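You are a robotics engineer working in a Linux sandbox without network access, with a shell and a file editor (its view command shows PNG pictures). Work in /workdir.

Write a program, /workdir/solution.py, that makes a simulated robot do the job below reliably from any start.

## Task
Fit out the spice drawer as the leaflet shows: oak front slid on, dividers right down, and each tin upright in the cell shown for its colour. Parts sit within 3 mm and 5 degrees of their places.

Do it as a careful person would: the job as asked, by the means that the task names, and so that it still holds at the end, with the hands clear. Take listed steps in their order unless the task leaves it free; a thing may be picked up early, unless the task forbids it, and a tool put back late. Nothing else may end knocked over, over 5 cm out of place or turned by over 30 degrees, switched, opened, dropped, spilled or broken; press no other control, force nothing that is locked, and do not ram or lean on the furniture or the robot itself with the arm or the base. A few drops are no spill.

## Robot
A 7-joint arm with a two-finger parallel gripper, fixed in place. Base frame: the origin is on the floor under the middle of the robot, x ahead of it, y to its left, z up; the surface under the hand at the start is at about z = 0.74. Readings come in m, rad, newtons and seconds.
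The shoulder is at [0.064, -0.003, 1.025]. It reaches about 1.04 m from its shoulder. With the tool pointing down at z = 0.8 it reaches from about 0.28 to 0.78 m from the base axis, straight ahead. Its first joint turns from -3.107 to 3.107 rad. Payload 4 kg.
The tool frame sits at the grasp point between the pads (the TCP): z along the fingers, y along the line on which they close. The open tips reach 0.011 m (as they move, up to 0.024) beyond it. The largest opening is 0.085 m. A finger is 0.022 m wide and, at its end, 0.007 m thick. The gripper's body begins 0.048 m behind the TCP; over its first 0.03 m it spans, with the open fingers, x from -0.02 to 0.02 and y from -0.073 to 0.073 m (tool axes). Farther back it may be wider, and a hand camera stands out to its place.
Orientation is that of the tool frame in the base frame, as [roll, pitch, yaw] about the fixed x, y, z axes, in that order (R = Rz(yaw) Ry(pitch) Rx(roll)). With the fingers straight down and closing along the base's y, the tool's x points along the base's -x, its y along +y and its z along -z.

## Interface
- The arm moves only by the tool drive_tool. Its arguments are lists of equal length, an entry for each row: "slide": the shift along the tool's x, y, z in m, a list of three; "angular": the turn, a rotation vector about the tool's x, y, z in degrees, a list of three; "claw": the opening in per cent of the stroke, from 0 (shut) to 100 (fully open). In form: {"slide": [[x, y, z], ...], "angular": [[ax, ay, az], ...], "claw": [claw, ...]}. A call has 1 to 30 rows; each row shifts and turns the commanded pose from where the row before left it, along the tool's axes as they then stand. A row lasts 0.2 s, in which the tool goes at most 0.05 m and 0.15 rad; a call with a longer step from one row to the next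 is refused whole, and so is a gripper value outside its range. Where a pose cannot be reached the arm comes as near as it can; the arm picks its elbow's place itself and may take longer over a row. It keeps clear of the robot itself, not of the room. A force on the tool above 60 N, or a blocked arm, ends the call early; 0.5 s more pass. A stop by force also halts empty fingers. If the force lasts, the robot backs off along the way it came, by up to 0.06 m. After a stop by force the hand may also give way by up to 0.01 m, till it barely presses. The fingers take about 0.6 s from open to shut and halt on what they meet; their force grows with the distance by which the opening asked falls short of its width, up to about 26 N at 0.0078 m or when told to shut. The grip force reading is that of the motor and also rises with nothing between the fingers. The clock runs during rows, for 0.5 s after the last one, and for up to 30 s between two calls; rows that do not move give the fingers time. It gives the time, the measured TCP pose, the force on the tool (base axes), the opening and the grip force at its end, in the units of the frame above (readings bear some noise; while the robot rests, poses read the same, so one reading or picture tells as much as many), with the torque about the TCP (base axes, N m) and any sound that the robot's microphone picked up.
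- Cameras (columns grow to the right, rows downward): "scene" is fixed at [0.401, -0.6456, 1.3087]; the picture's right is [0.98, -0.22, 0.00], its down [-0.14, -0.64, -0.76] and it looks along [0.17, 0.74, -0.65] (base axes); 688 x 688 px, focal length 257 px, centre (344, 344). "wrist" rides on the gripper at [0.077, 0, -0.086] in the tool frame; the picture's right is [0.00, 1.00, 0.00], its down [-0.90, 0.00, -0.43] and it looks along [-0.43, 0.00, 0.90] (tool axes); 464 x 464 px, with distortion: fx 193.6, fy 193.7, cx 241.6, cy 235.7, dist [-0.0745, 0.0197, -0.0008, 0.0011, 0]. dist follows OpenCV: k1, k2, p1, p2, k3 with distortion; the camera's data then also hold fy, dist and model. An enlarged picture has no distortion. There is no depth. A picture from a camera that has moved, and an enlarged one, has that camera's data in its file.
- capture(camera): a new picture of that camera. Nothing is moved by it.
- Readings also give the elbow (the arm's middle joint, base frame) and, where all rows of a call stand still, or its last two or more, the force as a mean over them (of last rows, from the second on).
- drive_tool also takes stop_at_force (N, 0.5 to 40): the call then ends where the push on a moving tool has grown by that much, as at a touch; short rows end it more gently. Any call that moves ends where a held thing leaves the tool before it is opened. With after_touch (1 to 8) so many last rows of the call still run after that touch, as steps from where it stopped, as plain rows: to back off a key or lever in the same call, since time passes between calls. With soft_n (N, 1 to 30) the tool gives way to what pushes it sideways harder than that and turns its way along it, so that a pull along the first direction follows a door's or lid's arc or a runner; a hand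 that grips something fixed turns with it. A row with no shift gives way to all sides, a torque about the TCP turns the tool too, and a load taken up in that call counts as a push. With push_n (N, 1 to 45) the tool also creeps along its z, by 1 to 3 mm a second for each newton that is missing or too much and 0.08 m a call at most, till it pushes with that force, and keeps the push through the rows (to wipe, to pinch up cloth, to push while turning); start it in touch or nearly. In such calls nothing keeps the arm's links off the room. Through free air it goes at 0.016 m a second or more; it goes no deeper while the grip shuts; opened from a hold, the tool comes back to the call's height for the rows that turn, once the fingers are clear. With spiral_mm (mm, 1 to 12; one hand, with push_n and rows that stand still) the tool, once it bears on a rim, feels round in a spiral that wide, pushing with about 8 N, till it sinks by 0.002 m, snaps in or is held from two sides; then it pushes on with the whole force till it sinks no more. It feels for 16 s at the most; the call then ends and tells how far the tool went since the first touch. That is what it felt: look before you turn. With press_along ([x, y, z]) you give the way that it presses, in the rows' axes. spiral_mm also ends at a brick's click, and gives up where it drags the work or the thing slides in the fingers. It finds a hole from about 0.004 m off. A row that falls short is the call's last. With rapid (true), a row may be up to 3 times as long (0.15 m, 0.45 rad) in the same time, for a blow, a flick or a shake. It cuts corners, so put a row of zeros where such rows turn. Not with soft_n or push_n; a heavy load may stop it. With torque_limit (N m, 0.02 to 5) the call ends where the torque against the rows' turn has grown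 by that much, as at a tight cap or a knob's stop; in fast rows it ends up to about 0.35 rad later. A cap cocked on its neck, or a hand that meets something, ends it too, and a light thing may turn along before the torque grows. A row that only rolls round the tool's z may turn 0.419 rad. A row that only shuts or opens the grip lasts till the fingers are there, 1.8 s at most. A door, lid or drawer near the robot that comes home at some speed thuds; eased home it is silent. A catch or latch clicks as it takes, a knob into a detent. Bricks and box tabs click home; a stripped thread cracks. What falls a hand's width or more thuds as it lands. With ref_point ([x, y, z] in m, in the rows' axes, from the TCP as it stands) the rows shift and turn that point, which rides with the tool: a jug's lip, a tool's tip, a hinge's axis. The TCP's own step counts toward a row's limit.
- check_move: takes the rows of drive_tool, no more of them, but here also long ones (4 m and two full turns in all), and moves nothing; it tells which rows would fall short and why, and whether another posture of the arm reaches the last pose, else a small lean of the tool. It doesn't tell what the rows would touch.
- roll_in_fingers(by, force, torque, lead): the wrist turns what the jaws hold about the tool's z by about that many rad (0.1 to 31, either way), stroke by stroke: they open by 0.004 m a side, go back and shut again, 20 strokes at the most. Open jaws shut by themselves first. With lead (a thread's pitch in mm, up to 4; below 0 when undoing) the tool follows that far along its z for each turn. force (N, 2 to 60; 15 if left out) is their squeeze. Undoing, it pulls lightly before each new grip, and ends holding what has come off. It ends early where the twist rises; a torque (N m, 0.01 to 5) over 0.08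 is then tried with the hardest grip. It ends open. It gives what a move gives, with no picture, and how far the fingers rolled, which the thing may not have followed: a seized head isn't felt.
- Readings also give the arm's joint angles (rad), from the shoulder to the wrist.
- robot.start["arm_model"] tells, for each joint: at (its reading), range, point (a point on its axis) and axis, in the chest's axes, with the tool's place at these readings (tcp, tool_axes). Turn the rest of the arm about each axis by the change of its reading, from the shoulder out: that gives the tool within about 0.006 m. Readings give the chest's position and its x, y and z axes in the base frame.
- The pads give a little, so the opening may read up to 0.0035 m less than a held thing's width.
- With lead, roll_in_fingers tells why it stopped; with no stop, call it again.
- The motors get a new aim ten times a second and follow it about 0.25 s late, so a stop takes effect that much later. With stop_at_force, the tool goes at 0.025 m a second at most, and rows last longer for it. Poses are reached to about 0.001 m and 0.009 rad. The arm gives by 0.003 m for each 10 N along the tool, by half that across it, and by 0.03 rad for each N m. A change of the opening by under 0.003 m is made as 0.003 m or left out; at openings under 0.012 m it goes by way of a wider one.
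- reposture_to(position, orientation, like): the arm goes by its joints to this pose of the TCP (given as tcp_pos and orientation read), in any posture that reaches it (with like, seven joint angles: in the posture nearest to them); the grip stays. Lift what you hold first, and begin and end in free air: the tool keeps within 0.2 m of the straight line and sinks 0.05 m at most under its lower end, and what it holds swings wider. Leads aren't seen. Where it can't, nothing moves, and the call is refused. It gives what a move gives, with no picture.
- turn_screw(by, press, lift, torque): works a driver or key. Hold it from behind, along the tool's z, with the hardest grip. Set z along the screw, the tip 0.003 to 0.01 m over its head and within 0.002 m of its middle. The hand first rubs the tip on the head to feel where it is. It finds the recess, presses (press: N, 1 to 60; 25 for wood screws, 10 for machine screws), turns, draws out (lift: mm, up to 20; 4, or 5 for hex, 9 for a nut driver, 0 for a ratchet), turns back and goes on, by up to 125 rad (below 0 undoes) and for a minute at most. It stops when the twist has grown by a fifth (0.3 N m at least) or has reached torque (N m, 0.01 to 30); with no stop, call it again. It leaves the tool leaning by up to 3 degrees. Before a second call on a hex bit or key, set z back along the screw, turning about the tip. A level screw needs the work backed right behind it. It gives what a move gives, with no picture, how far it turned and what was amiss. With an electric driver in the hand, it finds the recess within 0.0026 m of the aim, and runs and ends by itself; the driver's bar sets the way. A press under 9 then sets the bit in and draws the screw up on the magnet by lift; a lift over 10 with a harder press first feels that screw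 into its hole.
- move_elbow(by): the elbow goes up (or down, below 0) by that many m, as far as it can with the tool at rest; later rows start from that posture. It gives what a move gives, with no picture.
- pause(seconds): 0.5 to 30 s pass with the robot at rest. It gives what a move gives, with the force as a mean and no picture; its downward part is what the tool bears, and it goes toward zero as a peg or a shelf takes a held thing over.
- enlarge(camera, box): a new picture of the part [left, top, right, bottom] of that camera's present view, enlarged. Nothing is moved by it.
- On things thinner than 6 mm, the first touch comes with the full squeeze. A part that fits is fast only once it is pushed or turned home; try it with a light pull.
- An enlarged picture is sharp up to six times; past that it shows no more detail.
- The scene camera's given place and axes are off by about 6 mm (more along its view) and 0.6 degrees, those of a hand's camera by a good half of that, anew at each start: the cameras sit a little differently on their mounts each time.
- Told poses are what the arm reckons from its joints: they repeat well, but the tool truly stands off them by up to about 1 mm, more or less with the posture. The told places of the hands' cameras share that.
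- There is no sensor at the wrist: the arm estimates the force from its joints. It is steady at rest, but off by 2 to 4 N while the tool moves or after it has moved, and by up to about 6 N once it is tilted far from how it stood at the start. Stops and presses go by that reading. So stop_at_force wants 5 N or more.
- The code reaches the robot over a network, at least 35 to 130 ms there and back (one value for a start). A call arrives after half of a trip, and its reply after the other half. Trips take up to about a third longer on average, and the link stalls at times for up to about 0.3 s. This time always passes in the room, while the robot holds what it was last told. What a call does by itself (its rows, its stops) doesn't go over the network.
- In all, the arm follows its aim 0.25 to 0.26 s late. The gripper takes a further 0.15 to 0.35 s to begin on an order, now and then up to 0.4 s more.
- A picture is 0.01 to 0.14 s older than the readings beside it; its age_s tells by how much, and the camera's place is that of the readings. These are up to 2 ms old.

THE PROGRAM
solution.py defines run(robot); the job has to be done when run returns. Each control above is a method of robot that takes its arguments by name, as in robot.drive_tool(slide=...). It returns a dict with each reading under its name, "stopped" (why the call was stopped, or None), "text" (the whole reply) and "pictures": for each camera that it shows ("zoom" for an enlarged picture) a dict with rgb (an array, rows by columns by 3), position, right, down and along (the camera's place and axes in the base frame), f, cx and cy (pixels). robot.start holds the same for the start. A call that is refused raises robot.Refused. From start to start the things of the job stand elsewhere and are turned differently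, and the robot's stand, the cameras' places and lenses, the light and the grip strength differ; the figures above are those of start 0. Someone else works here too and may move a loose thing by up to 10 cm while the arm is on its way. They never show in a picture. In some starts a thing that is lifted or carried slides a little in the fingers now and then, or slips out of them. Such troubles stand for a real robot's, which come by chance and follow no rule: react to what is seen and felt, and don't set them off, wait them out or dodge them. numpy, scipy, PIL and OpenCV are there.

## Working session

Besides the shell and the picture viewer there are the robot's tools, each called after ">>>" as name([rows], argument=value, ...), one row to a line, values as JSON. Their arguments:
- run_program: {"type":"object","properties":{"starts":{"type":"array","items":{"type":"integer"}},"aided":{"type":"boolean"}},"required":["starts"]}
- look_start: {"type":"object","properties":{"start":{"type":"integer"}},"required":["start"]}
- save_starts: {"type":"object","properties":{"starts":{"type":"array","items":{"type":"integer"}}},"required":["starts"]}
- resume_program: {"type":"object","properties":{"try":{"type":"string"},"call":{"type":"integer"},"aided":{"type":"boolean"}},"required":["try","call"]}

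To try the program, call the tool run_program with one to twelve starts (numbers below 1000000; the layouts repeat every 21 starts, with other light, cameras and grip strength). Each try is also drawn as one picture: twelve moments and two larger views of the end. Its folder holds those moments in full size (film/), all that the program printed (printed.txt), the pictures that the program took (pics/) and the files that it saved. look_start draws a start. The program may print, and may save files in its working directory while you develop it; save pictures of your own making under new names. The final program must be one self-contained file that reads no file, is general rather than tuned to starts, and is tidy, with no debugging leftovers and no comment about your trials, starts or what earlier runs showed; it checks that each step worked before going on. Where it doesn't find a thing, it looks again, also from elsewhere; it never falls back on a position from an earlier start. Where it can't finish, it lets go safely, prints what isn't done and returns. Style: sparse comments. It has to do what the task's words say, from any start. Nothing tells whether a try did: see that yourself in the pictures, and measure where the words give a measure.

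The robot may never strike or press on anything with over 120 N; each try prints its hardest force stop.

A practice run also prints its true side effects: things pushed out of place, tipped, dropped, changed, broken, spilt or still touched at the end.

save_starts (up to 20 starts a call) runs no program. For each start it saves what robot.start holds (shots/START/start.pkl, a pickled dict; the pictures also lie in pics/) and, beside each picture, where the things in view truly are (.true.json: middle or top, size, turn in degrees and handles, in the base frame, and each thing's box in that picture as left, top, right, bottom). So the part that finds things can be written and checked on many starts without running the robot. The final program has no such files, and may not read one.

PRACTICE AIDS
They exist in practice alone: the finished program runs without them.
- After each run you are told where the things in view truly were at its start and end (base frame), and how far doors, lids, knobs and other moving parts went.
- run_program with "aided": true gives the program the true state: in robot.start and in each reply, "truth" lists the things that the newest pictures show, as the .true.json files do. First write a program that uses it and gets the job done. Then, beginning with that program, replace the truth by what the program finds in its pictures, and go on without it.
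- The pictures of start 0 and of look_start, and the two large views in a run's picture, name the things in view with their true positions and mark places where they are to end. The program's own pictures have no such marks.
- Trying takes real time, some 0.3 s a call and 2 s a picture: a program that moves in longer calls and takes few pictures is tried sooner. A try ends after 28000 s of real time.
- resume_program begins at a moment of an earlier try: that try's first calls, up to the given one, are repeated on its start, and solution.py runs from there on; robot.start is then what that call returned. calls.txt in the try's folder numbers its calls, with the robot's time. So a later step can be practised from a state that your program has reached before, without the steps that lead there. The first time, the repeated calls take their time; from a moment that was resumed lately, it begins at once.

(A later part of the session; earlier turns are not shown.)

```bash
cd /workdir && cat src/e_parts.py
```

```text
ON_TABLE = (0.01, 0.01, 0.0005, 0, 0, 0.1)
ANY_WAY = (0.01, 0.01, 0.01, 0.3, 0.3, 0.1)
DRAWER_SHAPE, RAILS_SHAPE, RACK_SHAPE = drawer_shape(), rails_shape(), rack_shape()

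# Shapes as they show when stored, in full and when seated; the edges that tell which way round a board is;
# the top's height in store; the turns to search; the support in far views that needs no closer look.
Kind = namedtuple('Kind', 'name stored whole seated marks height yaws sure')


def divider_kind(name, size, slots, turn, sure):
    shapes = [divider_shape(size, slots, showing) for showing in (0.028, size[2], 0)]
    marks = Shape(size, divider_marks(slots), 0.002)
    return Kind(name, *shapes, marks, TABLE + RACK_FLOOR + size[2], np.arange(0, 180, turn) * DEG, sure)


FRONT_KIND = Kind('oak front', *[front_shape()] * 3, Shape(FRONT, front_marks(), 0.002),
                  TABLE + FRONT[2], np.arange(0, 360, 3) * DEG, 0.4)
LONG_KIND = divider_kind('long divider', LONG, GROOVES[2:], 1, 0.47)
SHORT_KIND = divider_kind('short divider', SHORT, [0], 2, 0.58)
TIN_KIND = Kind('tin', Cylinder(TIN[2]), Cylinder(TIN[2]), Cylinder(0.03), None, TABLE + TIN[2], [0.0], 0.4)
KINDS = TIN_KIND, FRONT_KIND, LONG_KIND, SHORT_KIND

# The leaflet's two rows, each from the rear to the front; a tin's colour in shade, daylight and sun.
TINTS = {
    'cinnamon': ((72, 47, 32), (150, 99, 63), (200, 155, 115)),
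    'paprika': ((98, 43, 34), (178, 77, 60), (240, 165, 148)),
    'turmeric': ((150, 118, 41), (216, 186, 68), (242, 230, 150)),
    'thyme': ((52, 68, 40), (101, 130, 80), (176, 205, 150)),
    'cloves': ((38, 36, 31), (72, 65, 55), (130, 122, 108)),

    'ginger': ((122, 68, 34), (204, 128, 60), (248, 190, 130)),
    'poppy seed': ((46, 54, 72), (82, 101, 136), (147, 178, 222)),
    'mace': ((122, 74, 67), (200, 137, 137), (244, 190, 195)),
    'nutmeg': ((145, 130, 110), (210, 203, 188), (238, 233, 224)),
    'juniper': ((82, 57, 78), (142, 102, 148), (226, 178, 220)),
}

# A part's place in the drawer, the height above it at which it enters, and the turns that fit as well.
Step = namedtuple('Step', 'name kind place entry turns tint')


def leaflet_steps():
    floor = FLOOR - DRAWER[2]
    front = frame(((DRAWER[0] + FRONT[1]) / 2 + 0.0011, 0, FRONT[2] - DRAWER[2] + 0.001), np.pi / 2 * Z)
    steps = [Step('oak front', FRONT_KIND, front, 0.055, [0], None),
             Step('long divider', LONG_KIND, frame((0, 0, floor + LONG[2])), -floor, [0, 180], None)]
    for k, x in enumerate(GROOVES):
        place = frame((x, 0, floor + SHORT[2]), np.pi / 2 * Z)
        steps.append(Step(f'short divider {k + 1}', SHORT_KIND, place, -floor, [0, 180], None))
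    for k, spice in enumerate(TINTS):
        place = frame(((k % 5 - 2) * PITCH, (0.5 - k // 5) * PITCH, floor + TIN[2]))
        steps.append(Step(f'{spice} tin', TIN_KIND, place, TIN[2], [45, 135, -45, -135], k))
    return steps


def tint_votes(shot, pose):
    """For a tin's lid and wall, how badly each tint explains the pixels; the pixels' weight comes last."""
    knots = np.array([[np.multiply(tint[0], 0.6), *tint, (255, 255, 255)] for tint in TINTS.values()])
    share = np.linspace(0, 1, 8, endpoint=False)[:, None]
    ramps = (knots[:, :-1, None] * (1 - share) + knots[:, 1:, None] * share).reshape(len(TINTS), -1, 3)
    usual = np.repeat([0.1, 0.5, 0.3, 0.1], 8) / 8
    viewer, out, radius = apply(inv(pose), shot.pose[:3, 3]), TIN_KIND.whole.out, TIN[0] / 2
    facing = out[out @ viewer - radius > 0.2 * np.linalg.norm(viewer)]
    votes = np.zeros((2, len(TINTS) + 1))
    for row, rings in zip(votes, ([out[:len(out) * int(unit(viewer)[2] > 0.2)] * r for r in (0.014, 0.019)],
                                  [facing * radius - depth * Z for depth in (0.008, 0.014, 0.02, 0.026)])):
        uv = shot.pixels(apply(pose, np.vstack(rings)))
        uv = uv[shot.shows(uv)]
        if len(uv):
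            colours = shot.sample(shot.rgb, uv[None])[0]
            apart = ((np.log(colours + 25)[:, None, None] - np.log(ramps + 25)) ** 2).sum(-1)
            likely = (1 + apart / 0.0075) ** -3 @ usual
            weight = np.clip((255 - colours.min(1)) / 80, 0.02, 1)
            row[:] = *-weight @ np.log(likely / (likely.sum(1, keepdims=True) + 1e-3) + 0.02), weight.sum()
    return votes


def lettering(shots, pose):
    """How clearly a line of thin strokes crosses the end of a tin that the pose takes for its lid; faintly, if that is hidden."""
    span = np.linspace(-0.02, 0.02, 81)
    disc = np.dstack([*np.meshgrid(span, span), np.zeros((81, 81))])
    kernel, marks = cv2.getStructuringElement(cv2.MORPH_ELLIPSE, (7, 7)), []
    for shot in shots:
        uv = shot.pixels(apply(pose, disc))
        if unit(apply(inv(pose), shot.pose[:3, 3]))[2] > 0.35 and shot.shows(uv[15:-15, 15:-15]).all():
            lid = np.log(shot.sample(shot.smooth, uv) + 15).mean(2)
            strokes = cv2.morphologyEx(lid, cv2.MORPH_CLOSE, kernel) - cv2.morphologyEx(lid, cv2.MORPH_OPEN, kernel)
            bars = [cv2.warpAffine(strokes, cv2.getRotationMatrix2D((40, 40), angle, 1), (81, 81))[37:44, 12:69].mean(0)
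                    for angle in range(0, 180, 6)]
            lows = np.percentile(bars, 25, axis=1)
            marks.append(lows.max() - np.median(lows))
    return max(marks, default=0.012)


def seam(shots, pose):
    """How clearly a dark line runs round a tin below the end that the pose takes for its lid."""
    out, depths, dips = TIN_KIND.whole.out, np.arange(0.013, 0.022, 0.00025), [0.0]
    for shot in shots:
        facing = out[out @ unit(apply(inv(pose), shot.pose[:3, 3])) > 0.28]
        uv = shot.pixels(apply(pose, facing[:, None] * TIN[0] / 2 - np.outer(depths, Z)))
        uv = uv[shot.shows(uv).all(1)]
        if len(uv) > 5:
            wall = np.log(shot.sample(shot.smooth, uv) + 15).mean(2)
            dips.append(np.median(np.minimum(wall[:, :-12], wall[:, 12:]) - wall[:, 6:-6], axis=0).max())
    return max(dips)


def resting(shape, position, turn):
    """A part turned that way, with its middle over the position and its lowest point at that height."""
    pose = frame(turn=turn[:3, :3]) @ frame(shape.size[2] / 2 * Z)
    return frame(position - apply(pose, shape.hull())[:, 2].min() * Z) @ pose


def attitudes(kind):
    """The ways in which a part may lie or lean, but for turning it over."""
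    if kind is TIN_KIND:
        angles = [(yaw, lean, 0) for lean in np.arange(0, 91, 15) * DEG
                  for yaw in np.linspace(0, 2 * np.pi, int(24 * np.sin(lean)) + 1, endpoint=False)]
    else:
        step = 0.016 / kind.whole.size[0]
        angles = lattice(np.arange(0, np.pi, step), (0, step, -step), np.arange(-75, 91, 15) * DEG)
    return list(Rotation.from_euler('ZYX', angles).as_matrix())


class Part:
    def __init__(self, kind, pose, shape=None):
        self.kind, self.pose, self.shape = kind, pose, shape or kind.stored
        self.size, self.votes = self.shape.size, np.zeros((2, len(TINTS) + 1))

    def corners(self, margin=0.0):
        return apply(self.pose, self.shape.corners(margin))

    def hull(self):
        return apply(self.pose, self.shape.hull())

    def middle(self):
        return apply(self.pose, -self.size[2] / 2 * Z)

    def tipped(self):
        return tilt(self.pose) > 3 * DEG

    def flat(self):
        return abs(self.pose[2, 1]) > 0.85

    def flipped(self, axis):
        return turned_about(self.pose, self.middle(), np.pi * self.pose[:3, :3] @ axis)

    def distance(self, points):
        q = np.abs(apply(inv(self.pose), points) + self.size[2] / 2 * Z)
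        if self.kind is TIN_KIND:
            q = np.stack([np.hypot(q[..., 0], q[..., 1]), q[..., 2]], -1) - self.size[1:] / 2
        else:
            q = q - self.size / 2
        return np.linalg.norm(q.clip(0), axis=-1) + q.max(-1).clip(None, 0)

    def body(self):
        """Points all through the part."""
        axes = [np.linspace(-half, half, int(half / 0.005) + 2) for half in self.size / 2]
        points = apply(self.pose, lattice(*axes) - self.size[2] / 2 * Z)
        return points[self.distance(points) < 1e-4]

    def cuts(self, things):
        """Whether the part would pass right into one of these other parts."""
        half = (self.size / 2 - 0.004).clip(0)
        core = lattice(np.arange(-half[0], half[0], 0.002), *[(-h, 0, h) for h in half[1:]])
        core = apply(self.pose, core - self.size[2] / 2 * Z)
        return any(thing.distance(core[self.distance(core) < -0.002]).min() < -0.0015 for thing in things if thing.kind)

    def learn_tint(self, shots):
        self.votes += sum(tint_votes(shot, self.pose) for shot in shots)

    def tint_costs(self):
        return (self.votes[:, :-1] / (self.votes[:, -1:] + 10)).sum(0)


class Scene:
    """Looks about and keeps track of the drawer, the loose parts and the steps that are done.

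    part is the one in the hand and held its pose in the tool frame; lost are parts as they were last known.
    """

    def __init__(self, robot):
        self.robot, self.arm = robot, Arm(robot)
        self.eye = Eye(robot, self.arm)
        self.todo, self.done = leaflet_steps(), []
        self.drawer = self.rack = self.part = self.held = None
        self.loose, self.lost, self.examined = [], [], []

    def seat(self, step):
        return Part(step.kind, self.drawer.pose @ step.place, step.kind.seated)

    def things(self):
        things = self.loose + [self.drawer, self.rack] + [self.seat(step) for step in self.done]
        return [thing for thing in things if thing and thing is not self.part]

    def distance(self, points):
        return min(thing.distance(points).min() for thing in self.things())

    def clearance(self, points, skip=None):
        """How far the points stay from the table, the leaflet at its back and the things; and from which thing.

        The heights of table and rack are well known, so they need less of a margin.
        """
        room = [(min(points[:, 2].min() - TABLE + 0.008, (0.85 + 0.5 * (points[:, 2] - TABLE) - points[:, 0]).min()), None)]
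        room += [(thing.distance(points + 0.008 * Z * (thing is self.rack)).min(), thing) for thing in self.things()
                 if thing is not skip and thing.distance(points[:1])[0] < 0.35]
        return min(room, key=lambda r: r[0])

    def high(self, tool):
        """The same tool pose, at the height for passing over everything."""
        top = max([TABLE + FLOOR + TIN[2]] + [part.hull()[:, 2].max() for part in self.loose if part is not self.part])
        lowest = apply(tool, hand_points(0.0))[:, 2].min()
        if self.part:
            lowest = min(lowest, apply(tool @ self.held, self.part.shape.hull())[:, 2].min())
        return raised(tool, max(top + 0.017 - lowest, 0))

    def way_to(self, tool):
        here = self.high(self.arm.aim)
        rise = [here] if here[2, 3] - self.arm.aim[2, 3] > 0.002 else []
        return rise + [self.high(pose) for pose in self.arm.path(here, self.high(tool), 0.038)]

    def view_from(self, camera, yaw, lean=0.0):
        pose = tool_down((0, 0, 0), yaw, lean)
        return frame(camera - apply(pose, self.eye.mount[:3, 3])) @ pose

    def survey(self, shift=0.0):
        arm, shots = self.arm, []
        ys = np.array([-0.5, -0.2, 0.1, 0.4]) + shift
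        ys = ys[::-1] if arm.pose[1, 3] > 0 else ys
        arm.go(self.high(arm.aim), width=0.085, wait=1)
        for x, y in [(0.47, y) for y in ys] + [(0.66 - abs(shift), y * 0.9) for y in ys[::-1]]:
            pose = self.view_from(np.array([x, y, TABLE + 0.44]), 0.0, 12 * DEG)
            (arm.go if shots else arm.unwind)(pose)
            tag('survey')  # DEV
            shots.append(self.eye.look(apply(arm.pose @ self.eye.mount, [[-0.75, -1.15, 1], [0.75, 0.3, 1]])))
        return shots

    def look_round(self, part, margin=0.03):
        """Close pictures of a part from three sides; of a tipped tin, two of them show its ends."""
        azimuth, shots = self.arm.azimuth(part.pose), []
        sides, top = np.array([-110, 0, 110]) * DEG, max(part.hull()[:, 2].max(), TABLE + 0.05)
        out = 0.17 if abs(part.pose[2, 0]) > 0.5 else 0.1
        if part.kind is TIN_KIND and part.tipped():
            end = wrap(np.arctan2(*part.pose[1::-1, 2]) - azimuth + np.pi / 2, np.pi) - np.pi / 2
            sides, out = np.clip(end + np.array([0, 90, 180]) * DEG, -160 * DEG, 160 * DEG), 0.17
        above = np.r_[part.middle()[:2], top + 0.18]
        for yaw in azimuth + sides:
            views = [self.view_from(above + r * np.array([np.cos(yaw), np.sin(yaw), 0]), yaw) for r in (out, 0.1, 0.05)]
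            view = next((v for v in views if np.hypot(*v[:2, 3]) > 0.3 and self.arm.spare_reach(v) > -0.03), views[1])
            self.arm.go(*self.way_to(view), width=0.085)
            tag('round ' + part.kind.name)  # DEV
            shots.append(self.eye.look(part.corners(margin)))
        return shots

    def hide_seated(self, shots):
        for shot, step in itertools.product(shots, self.done):
            if step.kind is TIN_KIND or step.kind is FRONT_KIND:
                shot.hide(self.seat(step).hull())
        return shots

    def find_drawer(self, shots):
        """Finds the drawer; the first time, its close views also calibrate the camera."""
        height, known = TABLE + DRAWER[2], self.drawer
        area = around(known.pose, 0.13) if known else AREA
        poses = search(shots, DRAWER_SHAPE, area, height, np.arange(0, 180, 2) * DEG, 4, cell=0.003)
        pose, score = best_fit(shots, DRAWER_SHAPE, poses + ([known.pose] if known else []), ON_TABLE)
        log('drawer far', pose[:3, 3], round(score, 2))  # DEV
        if known and gap(pose, known.pose) < 0.003 and abs(wrap(heading(pose) - heading(known.pose), np.pi)) < DEG:
            return
        if score < 0.15:
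            raise Trouble('the drawer is not to be seen')
        pose = pose @ frame(turn=np.pi * Z * (pose[0, 1] < 0))
        close, alone = [], []
        for x, y, z, yaw in ((-0.07, 0.03, 0.2, 90), (-0.15, 0, 0.17, 180), (0.07, 0.03, 0.2, 90), (0.19, 0, 0.17, 0)):
            self.arm.go(self.view_from(apply(pose, [x, y, z]), heading(pose) + yaw * DEG))
            tag('drawer')  # DEV
            in_view = box_corners((max(x - 0.17, -0.17), -0.075, 0), (min(x + 0.17, 0.17), 0.075, 0))
            close.append(self.eye.look(apply(pose, in_view)))
        for shot in close:
            yaws = heading(pose) + np.array([-1, 0, 1]) * DEG
            guesses = search([shot], DRAWER_SHAPE, around(pose, 0.025), height, yaws, 4, cell=0.0015, apart=0.005)
            alone.append(best_fit([shot], DRAWER_SHAPE, guesses + [pose], (0.01, 0.01, 0.005, 0.01, 0.01, 0.03))[0])
        alone += [fit([shot], DRAWER_SHAPE, pose, ON_TABLE) for shot in shots]
        pose = fit(close + shots, DRAWER_SHAPE, raised(pose, height - pose[2, 3]), (0.01, 0.01, 0, 0, 0, 0.05),
                   (0.001, 0.002, 0.001, 0.001), None if self.done else alone)
        log('drawer', pose[:3, 3], heading(pose) / DEG, [round(support([s], DRAWER_SHAPE, pose), 2) for s in close], 'cal', self.eye.offset[:3, 3] * 1e3, rotvec(self.eye.offset) / DEG)  # DEV
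        if support(close, DRAWER_SHAPE, pose) < (0.2 if self.done else 0.4):
            raise Trouble('the drawer is not to be made out')
        ends = [pose, pose @ frame(turn=np.pi * Z)]
        rank = (lambda end: end[:3, 0] @ known.pose[:3, 0]) if self.done else (lambda end: support(close, RAILS_SHAPE, end))
        self.drawer = Part(None, max(ends, key=rank), DRAWER_SHAPE)

    def missing(self, kind):
        return sum(step.kind is kind for step in self.todo) - sum(part.kind is kind for part in self.loose)

    def is_free(self, part, fixtures=True):
        """Whether the part's middle lies clear of the known parts and, with fixtures, of the drawer and the rack."""
        middle = apply(part.pose, np.outer([-0.25, 0, 0.25], X) * part.size - 0.004 * Z)
        return all(thing.distance(middle).min() > 0.002 for thing in self.things() if thing.kind or fixtures)

    def standing(self, shots, kind, guesses):
        """The best fit for a part that stands as it is stored, and its support."""
        stances = [frame()]
        if self.rack and kind.whole.size[1] < 0.01:
            # A divider that has dropped may lean in its slot, or stand on the rack beside it.
            stances += [frame(turn=8 * DEG * X), frame(turn=-8 * DEG * X), frame((RACK[2] - RACK_FLOOR) * Z)]
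        poses = [raised(guess, kind.height - guess[2, 3]) @ stance for guess in guesses for stance in stances]
        pose, score = best_fit(shots, kind.stored, poses, ON_TABLE)
        return Part(kind, frame(pose[:3, 3], heading(pose) * Z)), score

    def candidates(self, shots, kind):
        """Standing parts of a kind that the shots may show, with their support; the likeliest first."""
        near = self.rack or next((part for part in self.loose if part.kind is LONG_KIND), None)
        area = around(near.pose, 0.25) if near and kind is SHORT_KIND else AREA
        poses = search(shots, kind.stored, area, kind.height, kind.yaws, self.missing(kind) + 8)
        fits = [self.standing(shots, kind, [pose]) for pose in poses]
        log('find', kind.name, np.round([score for _, score in fits], 2))  # DEV
        return [fits[k] for k in np.argsort([0.02 * k - score for k, (_, score) in enumerate(fits)])]

    def add(self, part, shots):
        if part.kind is TIN_KIND:
            part.learn_tint(shots)
        self.loose.append(part)

    def find(self, shots):
        """Adds the missing parts that stand: first those that show clearly, then those that a closer look bears out."""
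        doubtful, misses = [], Counter()
        for kind in filter(self.missing, KINDS):
            for part, score in self.candidates(shots, kind):
                if score > kind.sure and self.missing(kind) and self.is_free(part):
                    self.add(part, shots)
                elif score > kind.sure / 2.5:
                    doubtful.append(part)
        for part in doubtful:
            kind = part.kind
            if self.missing(kind) and misses[kind.name] < 3 and self.is_free(part):
                close, yaws = self.look_round(part), heading(part.pose) + np.arange(-2, 3) * DEG
                guesses = search(close, kind.stored, around(part.pose, 0.012), kind.height, yaws, 2, 0.001, 0.003)
                part, score = self.standing(close, kind, [part.pose] + guesses)
                score = max(score, support(close, kind.stored, as_each_shows(close, kind.stored, part.pose)))
                log('closer', kind.name, part.pose[:3, 3], 0.0, round(score, 2))  # DEV
                if score > 0.7 * kind.sure and self.is_free(part):
                    self.add(part, shots + close)
                else:
                    misses[kind.name] += 1

    def squared(self, shots, part):
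        """The part's pose and support if it is taken to rest squarely on the table or on the rack."""
        shape, up = part.kind.whole, part.pose[2, :3]
        own = np.round(up / np.abs(up).max() / 1.99)
        turn = frame(turn=np.cross(part.pose[:3, :3] @ own, Z)) @ part.pose
        turn = frame(turn=np.cross(turn[:3, :3] @ own, Z)) @ turn
        poses = [resting(shape, np.r_[part.middle()[:2], TABLE + level], turn) for level in (0, RACK_FLOOR, RACK[2])]
        poses = [pose for pose in poses if np.abs(apply(pose, shape.hull()) - part.hull()).max() < 0.01]
        return best_fit(shots, shape, poses, np.r_[0.01 * (own == 0), 0.1 * (own != 0)])

    def part_near(self, shots, former, reach):
        """The part of that kind that shows best near the former one, whichever way it lies or leans, and its support."""
        kind, shape, span = former.kind, former.kind.whole, np.arange(-reach, reach + 0.001, 0.005)
        things = [thing for thing in self.things() if thing is not former]
        shots, spot = [without(shot, things, self.drawer) for shot in shots], np.r_[former.middle()[:2], TABLE]
        shifts = lattice(span, span, (0.002, 0.016, 0.055, 0.093))
        propped = np.min([thing.distance(spot + shifts) for thing in things], axis=0) < 0.04
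        shifts = shifts[propped | (shifts[:, 2] < 0.02)]
        turns = [resting(shape, spot, turn) for turn in attitudes(kind) + [former.pose]]
        poses = [fit(shots, shape, pose, ANY_WAY, (0.008, 0.004, 0.002, 0.001)) for pose in sift(shots, shape, turns, shifts, 24)]
        parts = [Part(kind, pose, shape) for pose in poses + [fit(shots, shape, former.pose, ANY_WAY)]]
        parts = [part for part in parts if not part.cuts(things)] or parts
        if kind is TIN_KIND:
            part = max(parts, key=lambda part: support(shots, shape, part.pose))
            part.pose = max((part.pose, part.flipped(Y)),
                            key=lambda end: lettering(shots, end) + seam(shots, end) + 0.004 * end[:3, 2] @ former.pose[:3, 2])
        else:
            for part in parts:
                part.pose = max((part.flipped(axis) for axis in (0 * X, X, Y, Z)), key=lambda pose: support(shots, kind.marks, pose))
            part = max(parts, key=lambda part: support(shots, shape, part.pose) * support(shots, kind.marks, part.pose) ** 0.25)
        part.pose, score = best_fit(shots, shape, [part.pose], ANY_WAY, reaches=(0.002, 0.001))
        pose, square = self.squared(shots, part)
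        log('near', kind.name, part.middle(), round(heading(part.pose) / DEG), round(tilt(part.pose) / DEG), 'support %.2f square %.2f' % (score, square), kind.marks and round(support(shots, kind.marks, part.pose), 2))  # DEV
        flat = square > 0.75 * score
        part.pose = pose if flat else part.pose
        poses = as_each_shows(shots, shape, part.pose)
        score = support(shots, shape, poses)
        if kind is TIN_KIND:
            score = score * (1 if flat else 0.8) + min(lettering(shots, part.pose) + seam(shots, part.pose), 0.1)
        else:
            score = min(score, 2 * support(shots, kind.marks, poses))
        log('  final %.2f' % score)  # DEV
        return part, 0.0 if part.cuts(things) else score

    def examine(self, part):
        """Looks closely at a part that is not as it was stored, to see how it lies; False if it isn't there."""
        shots = self.look_round(part, 0.04)
        found, score = self.part_near(shots, part, 0.04)
        if score > 0.3:
            part.pose, part.shape = found.pose, found.shape
            if part.kind is TIN_KIND:
                part.learn_tint(shots)
        return score > 0.3

    def find_fallen(self, shots):
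        """Adds missing parts that have fallen, searching where parts were lost, and for tins all over the table."""
        for former in self.lost:
            if self.missing(former.kind) and self.is_free(former, False):
                part, score = self.part_near(shots, former, 0.1)
                if score < 0.3:
                    part, score = self.part_near(self.look_round(former, 0.08), former, 0.1)
                if score > 0.25 and self.examine(part):
                    self.loose.append(part)
        if self.missing(TIN_KIND):
            spots = lattice(np.arange(0.35, 0.85, 0.15), np.arange(-0.525, 0.55, 0.15), [TIN_KIND.height])
            found = sorted((self.part_near(shots, Part(TIN_KIND, frame(spot)), 0.08) for spot in spots), key=lambda f: -f[1])
            for part, score in found[:6]:
                if self.missing(TIN_KIND) and score > 0.15 and self.is_free(part) and self.examine(part):
                    self.loose.append(part)

    def find_rack(self, shots):
        """The long divider is stored in the rack's last row, the short ones in the other two; later the rack may shift."""
        long, shorts = ([part.pose for part in self.loose if part.kind is kind] for kind in (LONG_KIND, SHORT_KIND))
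        if self.rack:
            known = self.rack.pose
            guesses = search(shots, RACK_SHAPE, around(known, 0.02), known[2, 3], heading(known) + np.arange(-8, 9) * DEG, 1)
            pose, score = best_fit(shots, RACK_SHAPE, [known] + guesses, ON_TABLE)
            log('rack', pose[:3, 3], (pose - known)[:3, 3] * 1e3, round(score, 2))  # DEV
            self.rack.pose = frame(pose[:3, 3], heading(pose) * Z) if score > 0.2 else known
        elif long and shorts:
            side = np.sign(apply(inv(long[0]), shorts[0][:3, 3])[1])
            self.rack = Part(None, long[0] @ frame((0, side * RACK_PITCH, TABLE + RACK[2] - long[0][2, 3])), RACK_SHAPE)

    def take_stock(self):
        """Finds the drawer and all that is still to go in, looking again from elsewhere for what is missing."""
        self.lost += [part for part in self.loose if part not in self.lost]
        self.loose, shots = [], []
        for shift in (0.0, -0.12):
            shots += self.survey(shift)
            self.find_drawer(shots)
            self.find(shots)
            self.find_rack(shots)
            self.find_fallen(shots)
            if not any(map(self.missing, KINDS)):
                break
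        self.lost = [part for part in self.lost if self.missing(part.kind) and self.is_free(part, False)]
        for p in self.loose: log('  part', p.kind.name, p.pose[:3, 3], round(heading(p.pose) / DEG, 1), round(tilt(p.pose) / DEG), list(TINTS)[p.tint_costs().argmin()] if p.kind is TIN_KIND else '')  # DEV

    def notice(self, shot, pose):
        """Checks that no tin stands near the pose that wasn't there before."""
        shape = TIN_KIND.stored
        for guess in search([shot], shape, around(pose, 0.12), TIN_KIND.height, [0.0], 4):
            tin = Part(TIN_KIND, fit([shot], shape, guess, ON_TABLE))
            if (support([shot], shape, tin.pose) > 0.33 and self.is_free(tin)
                    and all(gap(tin.pose, other) > 0.01 for other in self.examined)):
                self.examined.append(tin.pose)
                log('noticed', tin.pose[:3, 3], support([shot], shape, tin.pose))  # DEV
                raise Trouble('a tin has been moved')

    def choose_tin(self, step, parts):
        """The tin that the step needs, by the best match of all their colours."""
        tints, looked = [other.tint for other in self.todo if other.kind is TIN_KIND], []
        column = tints.index(step.tint)
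        while True:
            # Spare rows stand for tins that were not found.
            costs = np.array([part.tint_costs()[tints] for part in parts] + [[5.0] * len(tints)] * self.missing(TIN_KIND))
            rows, columns = linear_sum_assignment(costs)
            best, total = rows[columns == column][0], costs[rows, columns].sum()
            costs[best, column] = 1e3
            rows, columns = linear_sum_assignment(costs)
            doubtful = [k for k in (best, rows[columns == column][0]) if k < len(parts) and k not in looked]
            log('choose', step.name, 'margin', round(costs[rows, columns].sum() - total, 1))  # DEV
            if costs[rows, columns].sum() - total > 3.5 or not doubtful:
                return parts[best] if best < len(parts) else None
            looked.append(doubtful[0])
            parts[doubtful[0]].learn_tint(self.look_round(parts[doubtful[0]], 0.0))
```

```bash
cd /workdir && cat src/a_geom.py src/b_arm.py src/c_cam.py src/dev.py
```

```text
"""Fits out the spice drawer: oak front, long divider, short dividers, then the tins row by row."""
import copy
import functools
import heapq
import itertools
from collections import Counter, namedtuple

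import cv2
import numpy as np
from scipy.fft import fft2, ifft2, next_fast_len
from scipy.optimize import linear_sum_assignment
from scipy.spatial.transform import Rotation

X, Y, Z = np.eye(3)
DEG = np.pi / 180
TABLE = 0.74
AREA = (0.24, 0.92, -0.74, 0.64)

# A part's frame lies in the middle of its top, z up, x along its length.
DRAWER = np.array([0.314, 0.134, 0.058])
FRONT = np.array([0.156, 0.018, 0.092])
PULL = np.array([0.100, 0.0065, 0.012])
RACK = np.array([0.257, 0.108, 0.018])
LONG = np.array([0.301, 0.006, 0.044])
SHORT = np.array([0.121, 0.006, 0.044])
TIN = np.array([0.048, 0.048, 0.085])
WALL, FLOOR, PITCH = 0.010, 0.007, 0.060
RACK_FLOOR, RACK_PITCH = 0.005, 0.038
GROOVES = PITCH * np.array([-1.5, -0.5, 0.5, 1.5])


def frame(position=(0, 0, 0), turn=(0, 0, 0)):
    pose = np.eye(4)
    pose[:3, :3] = turn if np.ndim(turn) == 2 else cv2.Rodrigues(np.array(turn, float))[0]
    pose[:3, 3] = position
    return pose


def inv(pose):
    return frame(-pose[:3, :3].T @ pose[:3, 3], pose[:3, :3].T)


def apply(pose, points):
    return np.asarray(points) @ pose[:3, :3].T + pose[:3, 3]


def rotvec(pose):
    return Rotation.from_matrix(pose[:3, :3]).as_rotvec()


def unit(v):
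    return v / (np.linalg.norm(v, axis=-1, keepdims=True) + 1e-12)


def wrap(angle, period=2 * np.pi):
    return (angle + period / 2) % period - period / 2


def heading(pose):
    return np.arctan2(pose[1, 0], pose[0, 0])


def tilt(pose):
    return np.arccos(np.clip(pose[2, 2], -1, 1))


def gap(a, b):
    return np.linalg.norm(a[:2, 3] - b[:2, 3])


def alike(a, b, within):
    move = inv(a) @ b
    return np.abs(move[:3, :3] - np.eye(3)).max() < 0.2 and np.abs(move[:3, 3]).max() < within


def around(pose, radius):
    x, y = pose[:2, 3]
    return x - radius, x + radius, y - radius, y + radius


def raised(pose, height):
    return frame(height * Z) @ pose


def turned_about(pose, pivot, turn):
    return frame(pivot, turn) @ frame(-np.asarray(pivot)) @ pose


def tool_down(position, yaw, lean=0.0):
    """Tool pose with its x (the camera's side) along yaw; a lean swings the fingers that way."""
    return frame(position, yaw * Z) @ frame(turn=np.pi * X) @ frame(turn=lean * Y)


def lattice(xs, ys, zs):
    return np.array(list(itertools.product(xs, ys, zs)), float)


def box_corners(low, high):
    return lattice(*zip(low, high))


def tip_reach(width):
    return 0.057 * np.sqrt(1 - ((width / 2 - 0.006) / 0.057) ** 2) - 0.033


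def hand_parts(width):
    """Corner sets of the convex pieces of the hand, in the tool frame; the camera comes last."""
    h, tip = width / 2, tip_reach(width)
    parts = []
    for side in (1, -1):
        knuckle = box_corners((-0.016, h, tip - 0.058), (0.016, h + 0.026, tip - 0.044))
        pieces = [box_corners((-0.011, h, tip - 0.044), (0.011, h + 0.008, tip)),
                  np.vstack([knuckle, box_corners((-0.02, h, tip - 0.044), (0.02, h + 0.012, tip - 0.038))]),
                  np.vstack([knuckle, box_corners((-0.02, 0.005, -0.09), (0.02, 0.074, -0.062))])]
        parts += [piece * [1, side, 1] for piece in pieces]
    return parts + [box_corners((-0.02, -0.04, -0.09), (0.02, 0.04, -0.046)),
                    box_corners((-0.062, -0.043, -0.2), (0.03, 0.043, -0.078)),
                    box_corners((0.06, -0.024, -0.115), (0.104, 0.024, -0.076))]


@functools.lru_cache(None)
def hand_points(width):
    """Points all over the hand, in the tool frame."""
    points = []
    for part in hand_parts(width):
        for a, b in itertools.combinations(part, 2):
            points.append(np.linspace(a, b, int(np.linalg.norm(b - a) / 0.012) + 2))
    return np.unique(np.round(np.vstack(points) / 0.002), axis=0) * 0.002


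class Trouble(Exception):
    """A step did not work out."""


class Slipped(Trouble):
    """The held part has left the fingers."""


class Missing(Trouble):
    """A part is nowhere to be seen."""


class Arm:
    """Drives the tool along straight paths and keeps track of the pose that it is told to hold."""

    def __init__(self, robot):
        self.robot = robot
        start, model = robot.start, robot.start['arm_model']
        chest = frame(start['chest position'], np.array(start['chest axes']).T)
        joints = apply(chest, model['point'])
        self.shoulder = np.array([*joints[0, :2], joints[1, 2]])
        self.hand = np.linalg.norm(apply(chest, model['tcp']) - joints[5])
        self.upper, self.fore = np.linalg.norm(joints[3] - joints[1]), np.linalg.norm(joints[5] - joints[3])
        self.claw = 100.0
        self.load = np.zeros(3)
        self.note(start, True)

    def note(self, reply, anew=False):
        self.pose = frame(reply['tcp_pos'], Rotation.from_euler('xyz', reply['orientation']).as_matrix())
        self.width, self.joints, self.stopped = reply['width'], reply['joint angles'], reply['stopped']
        self.force = np.array(reply['ft_force']); self.t = reply['t']; self.elbow = np.array(reply['elbow']); self.torque = np.array(reply['torque']); self.truth = near_truth(reply, self.pose)  # DEV
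        if anew:
            self.aim, self.readings = self.pose.copy(), 0

    def azimuth(self, pose):
        return np.arctan2(*(pose[:2, 3] - self.shoulder[:2])[::-1])

    def to_wrist(self, pose):
        return pose[:3, 3] - self.hand * pose[:3, 2] - self.shoulder

    def spare_reach(self, pose):
        return self.upper + self.fore - 0.008 - np.linalg.norm(self.to_wrist(pose))

    def can_reach(self, pose):
        """Whether the arm gets there with its elbow up and the wrist bent down, neither too little nor too far."""
        span = self.to_wrist(pose)
        length, along = np.linalg.norm(span), unit(span)
        cosine = np.clip((length ** 2 + self.fore ** 2 - self.upper ** 2) / (2 * length * self.fore), -1, 1)
        forearm = along * cosine - unit(Z - along * along[2]) * np.sqrt(1 - cosine ** 2)
        down = np.cross(unit(np.cross(Z, along)), forearm)
        bend = np.arccos(forearm @ pose[:3, 2])
        return self.spare_reach(pose) > 0 and length > 0.3 and down @ pose[:3, 2] > 0 and 0.35 < bend < 1.95

    def within_reach(self, pose):
        """Leans the tool about the foot of what it holds, just enough to reach."""
        pivot = apply(pose, self.load)
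        axis = unit(np.cross(Z, self.shoulder - pivot))
        for _ in range(40):
            short = -self.spare_reach(pose)
            if short <= 0:
                break
            pose = turned_about(pose, pivot, axis * min(0.05, 2.5 * short + 1e-4))
        return pose

    def split(self, pose):
        """The tool's lean as a rotation vector, and its yaw counted from the arm's own direction."""
        axis = np.cross(-Z, pose[:3, 2])
        lean = unit(axis) * np.arctan2(np.linalg.norm(axis), -pose[2, 2])
        return lean, wrap(heading(frame(turn=-lean) @ pose) - self.azimuth(pose))

    def path(self, start, end, step):
        """Poses from start to end that never turn the wrist through its dead zone."""
        (lean0, yaw0), (lean1, yaw1) = self.split(start), self.split(end)
        yaw0, yaw1 = yaw0 + self.azimuth(start), yaw1 + self.azimuth(end)
        foot0, foot1 = apply(start, self.load), apply(end, self.load)
        turn = np.hypot(yaw1 - yaw0, np.linalg.norm(lean1 - lean0))
        count = max(1, int(np.ceil(max(np.linalg.norm(foot1 - foot0) / step, turn / 0.13))))
        poses = []
        for s in np.arange(1, count + 1) / count:
            pose = frame(foot0 + s * (foot1 - foot0), lean0 + s * (lean1 - lean0))
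            poses.append(self.within_reach(pose @ tool_down((0, 0, 0), yaw0 + s * (yaw1 - yaw0)) @ frame(-self.load)))
        return poses

    def go(self, *targets, step=0.04, width=None, wait=0, free=True, **options):
        """Moves through the targets; True if nothing stopped it. With free, the tool ends in open air."""
        if width is not None:
            self.claw = float(np.clip(width / 0.085 * 100, 0, 100))
        rows, last = [], self.aim
        for target in targets:
            for pose in self.path(last, target, step):
                move = inv(last) @ pose
                count = int(max(np.linalg.norm(move[:3, 3]) / 0.049, np.linalg.norm(rotvec(move)) / 0.148)) + 1
                for k in range(1, count + 1):
                    rows.append(last @ frame(move[:3, 3] * k / count, rotvec(move) * k / count))
                last = pose
        rows += [last] * wait
        for first in range(0, len(rows), 30):
            slides, turns, aim = [], [], self.aim
            for pose in rows[first:first + 30]:
                # The robot rounds its rows, so each one makes up for what the last left over.
                move = inv(aim) @ pose
                slides.append(np.round(move[:3, 3], 4).tolist())
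                turns.append(np.round(rotvec(move) / DEG, 2).tolist())
                aim = aim @ frame(slides[-1], np.multiply(turns[-1], DEG))
            self.note(self.robot.drive_tool(slide=slides, angular=turns, claw=[self.claw] * len(slides), **options))
            self.aim = aim
            miss = inv(self.aim) @ self.pose
            log('   go', round(self.t, 1), self.aim[:3, 3], 'miss', (self.pose[:3, 3] - self.aim[:3, 3]) * 1e3, rotvec(miss) / DEG, 'F', self.force, 'w', self.width, 'el %.2f' % self.elbow[2], 'q', np.round(self.joints, 1), self.truth, (self.stopped or '')[:110])  # DEV
            if self.stopped or (free and np.linalg.norm(miss[:3, 3]) > 0.006):
                self.aim, self.readings = self.pose.copy(), 0
                return False
            if free and targets:
                # Each move lands a little off at random, so the mean of the readings tells the aim.
                self.readings += 1
                share = 1 / min(self.readings, 8)
                self.aim = self.aim @ frame(miss[:3, 3] * share, rotvec(miss) * share)
        return True

    def unwind(self, pose):
        """Rises well above the table and goes to the pose in an elbow-up posture."""
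        self.go(raised(self.aim, max(TABLE + 0.3 - self.aim[2, 3], 0)))
        pose = self.within_reach(pose)
        like = [self.azimuth(pose), 0.5, 0.0, 1.2, 0.0, 1.3, self.split(pose)[1]]
        angles = Rotation.from_matrix(pose[:3, :3]).as_euler('xyz').tolist()
        try:
            self.note(self.robot.reposture_to(position=pose[:3, 3].tolist(), orientation=angles, like=[float(q) for q in like]), True)
        except self.robot.Refused:
            self.go(pose)


def camera_pose(picture):
    axes = np.array([picture['right'], picture['down'], picture['along']]).T
    return frame(picture['position'], Rotation.from_matrix(axes).as_matrix())


class Shot:
    """An enlarged wrist picture, with the hand and what it holds masked out."""

    def __init__(self, picture, eye, width):
        self.eye, self.told, self.drawer = eye, camera_pose(picture), None
        self.rgb = np.asarray(picture['rgb'], np.float32)
        self.size = np.array(self.rgb.shape[1::-1])
        self.f, self.centre = picture['f'], np.array([picture['cx'], picture['cy']]) - 0.5
        self.smooth = cv2.GaussianBlur(self.rgb, (0, 0), 0.7)
        self.tone = np.log(self.smooth + 60) * 160
        self.tool = self.told @ inv(eye.mount)
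        self.free = np.ones(self.rgb.shape[:2], np.uint8)
        for part in hand_parts(width)[:-2]:
            self.hide(apply(self.tool, part))

    @property
    def pose(self):
        return self.told @ self.eye.offset

    def pixels(self, points):
        q = apply(inv(self.pose), points)
        return q[..., :2] / np.maximum(q[..., 2:], 0.004) * self.f + self.centre

    def hide(self, points):
        hull = cv2.convexHull(np.clip(self.pixels(points), -2e4, 2e4).astype(np.int32))
        cv2.fillConvexPoly(self.free, hull, 0)
        cv2.polylines(self.free, [hull], True, 0, int(self.f / 35) + 2)

    def shows(self, uv):
        inside = ((uv > 3) & (uv < self.size - 4)).all(-1)
        u, v = np.moveaxis(np.clip(uv, 0, self.size - 1).astype(int), -1, 0)
        return inside & (self.free[v, u] > 0)

    def sample(self, image, uv):
        uv = uv.astype(np.float32)
        return cv2.remap(image, uv[..., 0], uv[..., 1], cv2.INTER_LINEAR, borderMode=cv2.BORDER_REPLICATE)


class Eye:
    """The wrist camera; offset is where it truly sits relative to its told place."""

    def __init__(self, robot, arm):
        self.robot, self.arm = robot, arm
        self.lens = robot.start['pictures']['wrist']
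        self.mount = inv(arm.pose) @ camera_pose(self.lens)
        self.offset = np.eye(4)

    def look(self, points=None):
        """A picture enlarged to the part of the view that holds these points."""
        lens, size = self.lens, self.lens['rgb'].shape[0]
        low, high = np.zeros(2), np.full(2, size)
        if points is not None:
            q = apply(inv(self.arm.pose @ self.mount), points)
            xy = q[:, :2] / np.maximum(q[:, 2:], 0.02)
            r2 = np.minimum((xy ** 2).sum(1, keepdims=True), 2.5)
            uv = xy * (1 + lens['dist'][0] * r2 + lens['dist'][1] * r2 ** 2) * lens['f'] + [lens['cx'], lens['cy']]
            low, high = np.clip(uv.min(0) - 8, 0, size), np.clip(uv.max(0) + 8, 0, size)
        side = int(max((high - low).max(), size / 5))
        left, top = np.clip((low + high - side) / 2, 0, size - side).astype(int).tolist()
        reply = self.robot.enlarge(camera='wrist', box=[left, top, left + side, top + side])
        record(reply, self)  # DEV
        return Shot(reply['pictures']['zoom'], self, self.arm.width)


import pickle, sys  # DEV
np.set_printoptions(precision=4, suppress=True, linewidth=220)  # DEV
_REC = {'n': 0, 'tag': ''}  # DEV
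def log(*a):  # DEV
    import os  # DEV
    with open('log.txt', 'a') as f: print(*[np.round(x, 4 if np.abs(x).max() < 1.3 and np.abs(x).max() > 0.5 and len(x) == 3 and x[2] > 0.7 else 3) if isinstance(x, np.ndarray) and x.size else x for x in a], file=f)  # DEV
def tag(t):  # DEV
    _REC['tag'] = t; log('==', t)  # DEV
def record(reply, eye):  # DEV
    pic = reply['pictures']['zoom']; _REC.setdefault('truths', []).append(reply.get('truth') or [])  # DEV
    _REC['n'] += 1  # DEV
    d = {k: v for k, v in pic.items() if k != 'rgb'}  # DEV
    d.update(held=_REC.get('held'), truth=reply.get('truth'), t=reply.get('t'), n=_REC['n'], tag=_REC['tag'], width=eye.arm.width, mount=eye.mount, offset=eye.offset.copy(), tool=eye.arm.pose.copy())  # DEV
    with open('shots.pkl', 'ab') as f: pickle.dump(d, f)  # DEV
    log('   shot', _REC['n'], _REC['tag'])  # DEV
def near_truth(reply, pose):  # DEV
    T = [t for t in reply.get('truth') or [] if 'box' not in t['name'] and np.linalg.norm(np.array(t['centre']) - pose[:3, 3]) < 0.055]  # DEV
    if not T: return ''  # DEV
    t = min(T, key=lambda t: np.linalg.norm(np.array(t['centre']) - apply(pose, [0.01, 0, 0.02])))  # DEV
    return '<%s %s h%d t%s>' % (t['name'][:5], np.round(apply(inv(pose), t['centre']) * 1e3, 1), round((t['foot_top_z'][1] - t['foot_top_z'][0]) * 1e3), t['tilt'])  # DEV
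```

```bash
cd /workdir && ls runs/047_start69; cat runs/047_start69/printed.txt | head -40; grep -n "RETRY\|level\|press left\|lower left\|hold \|TROUBLE\|drawer now\|inspect" runs/047_start69/log.txt | head -80
```

```text
calls.txt
film
film.png
log.txt
pics
printed.txt
shots.pkl
solution.py
oak front: a tin has been moved
short divider 1: dropped on purpose
short divider 3: the short divider 3 is not in its place
short divider 3: the short divider slipped out of the fingers
short divider 3: the short divider 3 does not go in
short divider 3: the short divider 3 does not go in
short divider 3: the short divider 3 does not go in
short divider 3: the short divider 3 does not go in
Not done: short divider 3, short divider 4, cinnamon tin, paprika tin, turmeric tin, thyme tin, cloves tin, ginger tin, poppy seed tin, mace tin, nutmeg tin, juniper tin
77:hold [-1.697 -0.038 -0.003] [ 0.    -0.004 -0.028] 0.42
82:TROUBLE 79.7 a tin has been moved
86:lower left 12.6
153:hold [-1.531 -0.143 -0.011] [ 0.005  0.004 -0.026] 0.41
161:hold [-0.292 -0.037 -0.002] [0.009 0.003 0.001] 0.58
162:drawer now [ 0.239 -0.029 -0.   ] [-0.    -0.     0.033] 0.68
166:lower left -0.5
171:press left -0.2
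176:drawer now [-0.826  0.942  0.   ] [-0.    -0.     0.241] 0.77
177:inspect oak front [-0.36   0.591] 0.64
194:hold [ 0.104 -0.2    0.005] [-0.    -0.001 -0.075] 0.51
199:hold [0.007 0.029 0.007] [ 0.    -0.001  0.026] 0.46
200:drawer now [-0.077  0.11   0.   ] [ 0.    -0.     0.004] 0.81
204:lower left 0.3
209:press left 0.1
214:drawer now [-0.805  1.064 -0.   ] [-0.     0.    -0.048] 0.82
215:inspect long divider [-0.018 -0.806] 0.48
234:TROUBLE 256.1 dropped on purpose
308:hold [-0.595 -0.22   0.003] [-0.     0.002 -0.055] 0.71
313:hold [-0.266  0.009  0.003] [ 0.    -0.     0.003] 0.64
314:drawer now [ 0.161 -1.977 -0.   ] [ 0.    -0.    -0.183] 0.73
318:lower left -4.4
323:press left 0.0
328:drawer now [-0.733  0.096 -0.   ] [-0.   -0.   -0.27] 0.83
329:inspect short divider 1 [-0.52  -0.007] 0.68
346:hold [-0.733 -0.164  0.006] [-0.    -0.002 -0.041] 0.75
351:hold [-0.245 -0.033  0.006] [-0.    -0.004 -0.008] 0.69
352:drawer now [-0.079  0.073 -0.   ] [-0.    -0.     0.021] 0.66
356:lower left -4.0
361:press left -0.3
366:drawer now [-0.38   0.702 -0.   ] [-0.    -0.    -0.157] 0.78
367:inspect short divider 2 [-0.784 -0.005] 0.62
384:hold [-0.693 -0.201  0.006] [-0.    -0.003 -0.05 ] 0.74
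389:hold [-0.274 -0.022  0.005] [ 0.    -0.002 -0.002] 0.62
390:drawer now [-0.054  0.12  -0.   ] [0.    0.    0.048] 0.67
394:lower left 7.3
395:RETRY short divider 3
400:lower left 29.1
401:level 17.1
406:hold [ 0.831 -0.078  0.001] [-0.    -0.001 -0.014] 0.34
407:drawer now [-0.143  0.655 -0.   ] [ 0.     0.    -0.208] 0.67
411:lower left -2.5
416:press left 32.8
420:press left 33.0
424:press left 32.4
426:TROUBLE 495.5 the short divider 3 is not in its place
549:lower left 11.4
575:lower left 12.1
599:TROUBLE 831.1 the short divider slipped out of the fingers
764:hold [-1.006 -0.143  0.005] [-0.    -0.003 -0.035] 0.6
769:hold [ 0.128 -0.033  0.006] [ 0.    -0.001 -0.008] 0.3
770:drawer now [ 0.118  0.286 -0.   ] [0.    0.    0.019] 0.69
772:RETRY short divider 3
777:lower left 22.9
778:level 10.9
783:hold [0.098 0.002 0.002] [ 0.    -0.     0.001] 0.17
784:drawer now [-0.191 -0.001  0.   ] [-0.     0.    -0.024] 0.68
786:RETRY short divider 3
791:lower left 23.3
792:level 11.3
797:hold [1.095 0.014 0.001] [-0.    -0.001  0.011] 0.27
798:drawer now [ 0.309 -0.36   0.   ] [-0.   -0.    0.01] 0.71
800:RETRY short divider 3
805:lower left 18.7
806:level 6.7
811:hold [-0.28  -0.029  0.001] [-0.     0.    -0.003] 0.23
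812:drawer now [-0.361  0.231  0.   ] [-0.    -0.     0.007] 0.71
815:RETRY short divider 3
820:lower left 12.1
821:level 0.1
822:TROUBLE 1246.8 the short divider 3 does not go in
826:lower left 11.8
1016:hold [-0.785 -0.146  0.005] [-0.    -0.004 -0.035] 0.63
1021:hold [ 0.712 -0.053  0.005] [-0.    -0.001 -0.013] 0.45
1022:drawer now [0.138 0.065 0.   ] [-0.  0.  0.] 0.7
1024:RETRY short divider 3
1029:lower left 31.8
1030:level 19.8
1035:hold [ 0.216 -0.133  0.002] [-0.    -0.    -0.029] 0.26
1036:drawer now [ 0.15   0.341 -0.   ] [0.    0.    0.011] 0.68
```

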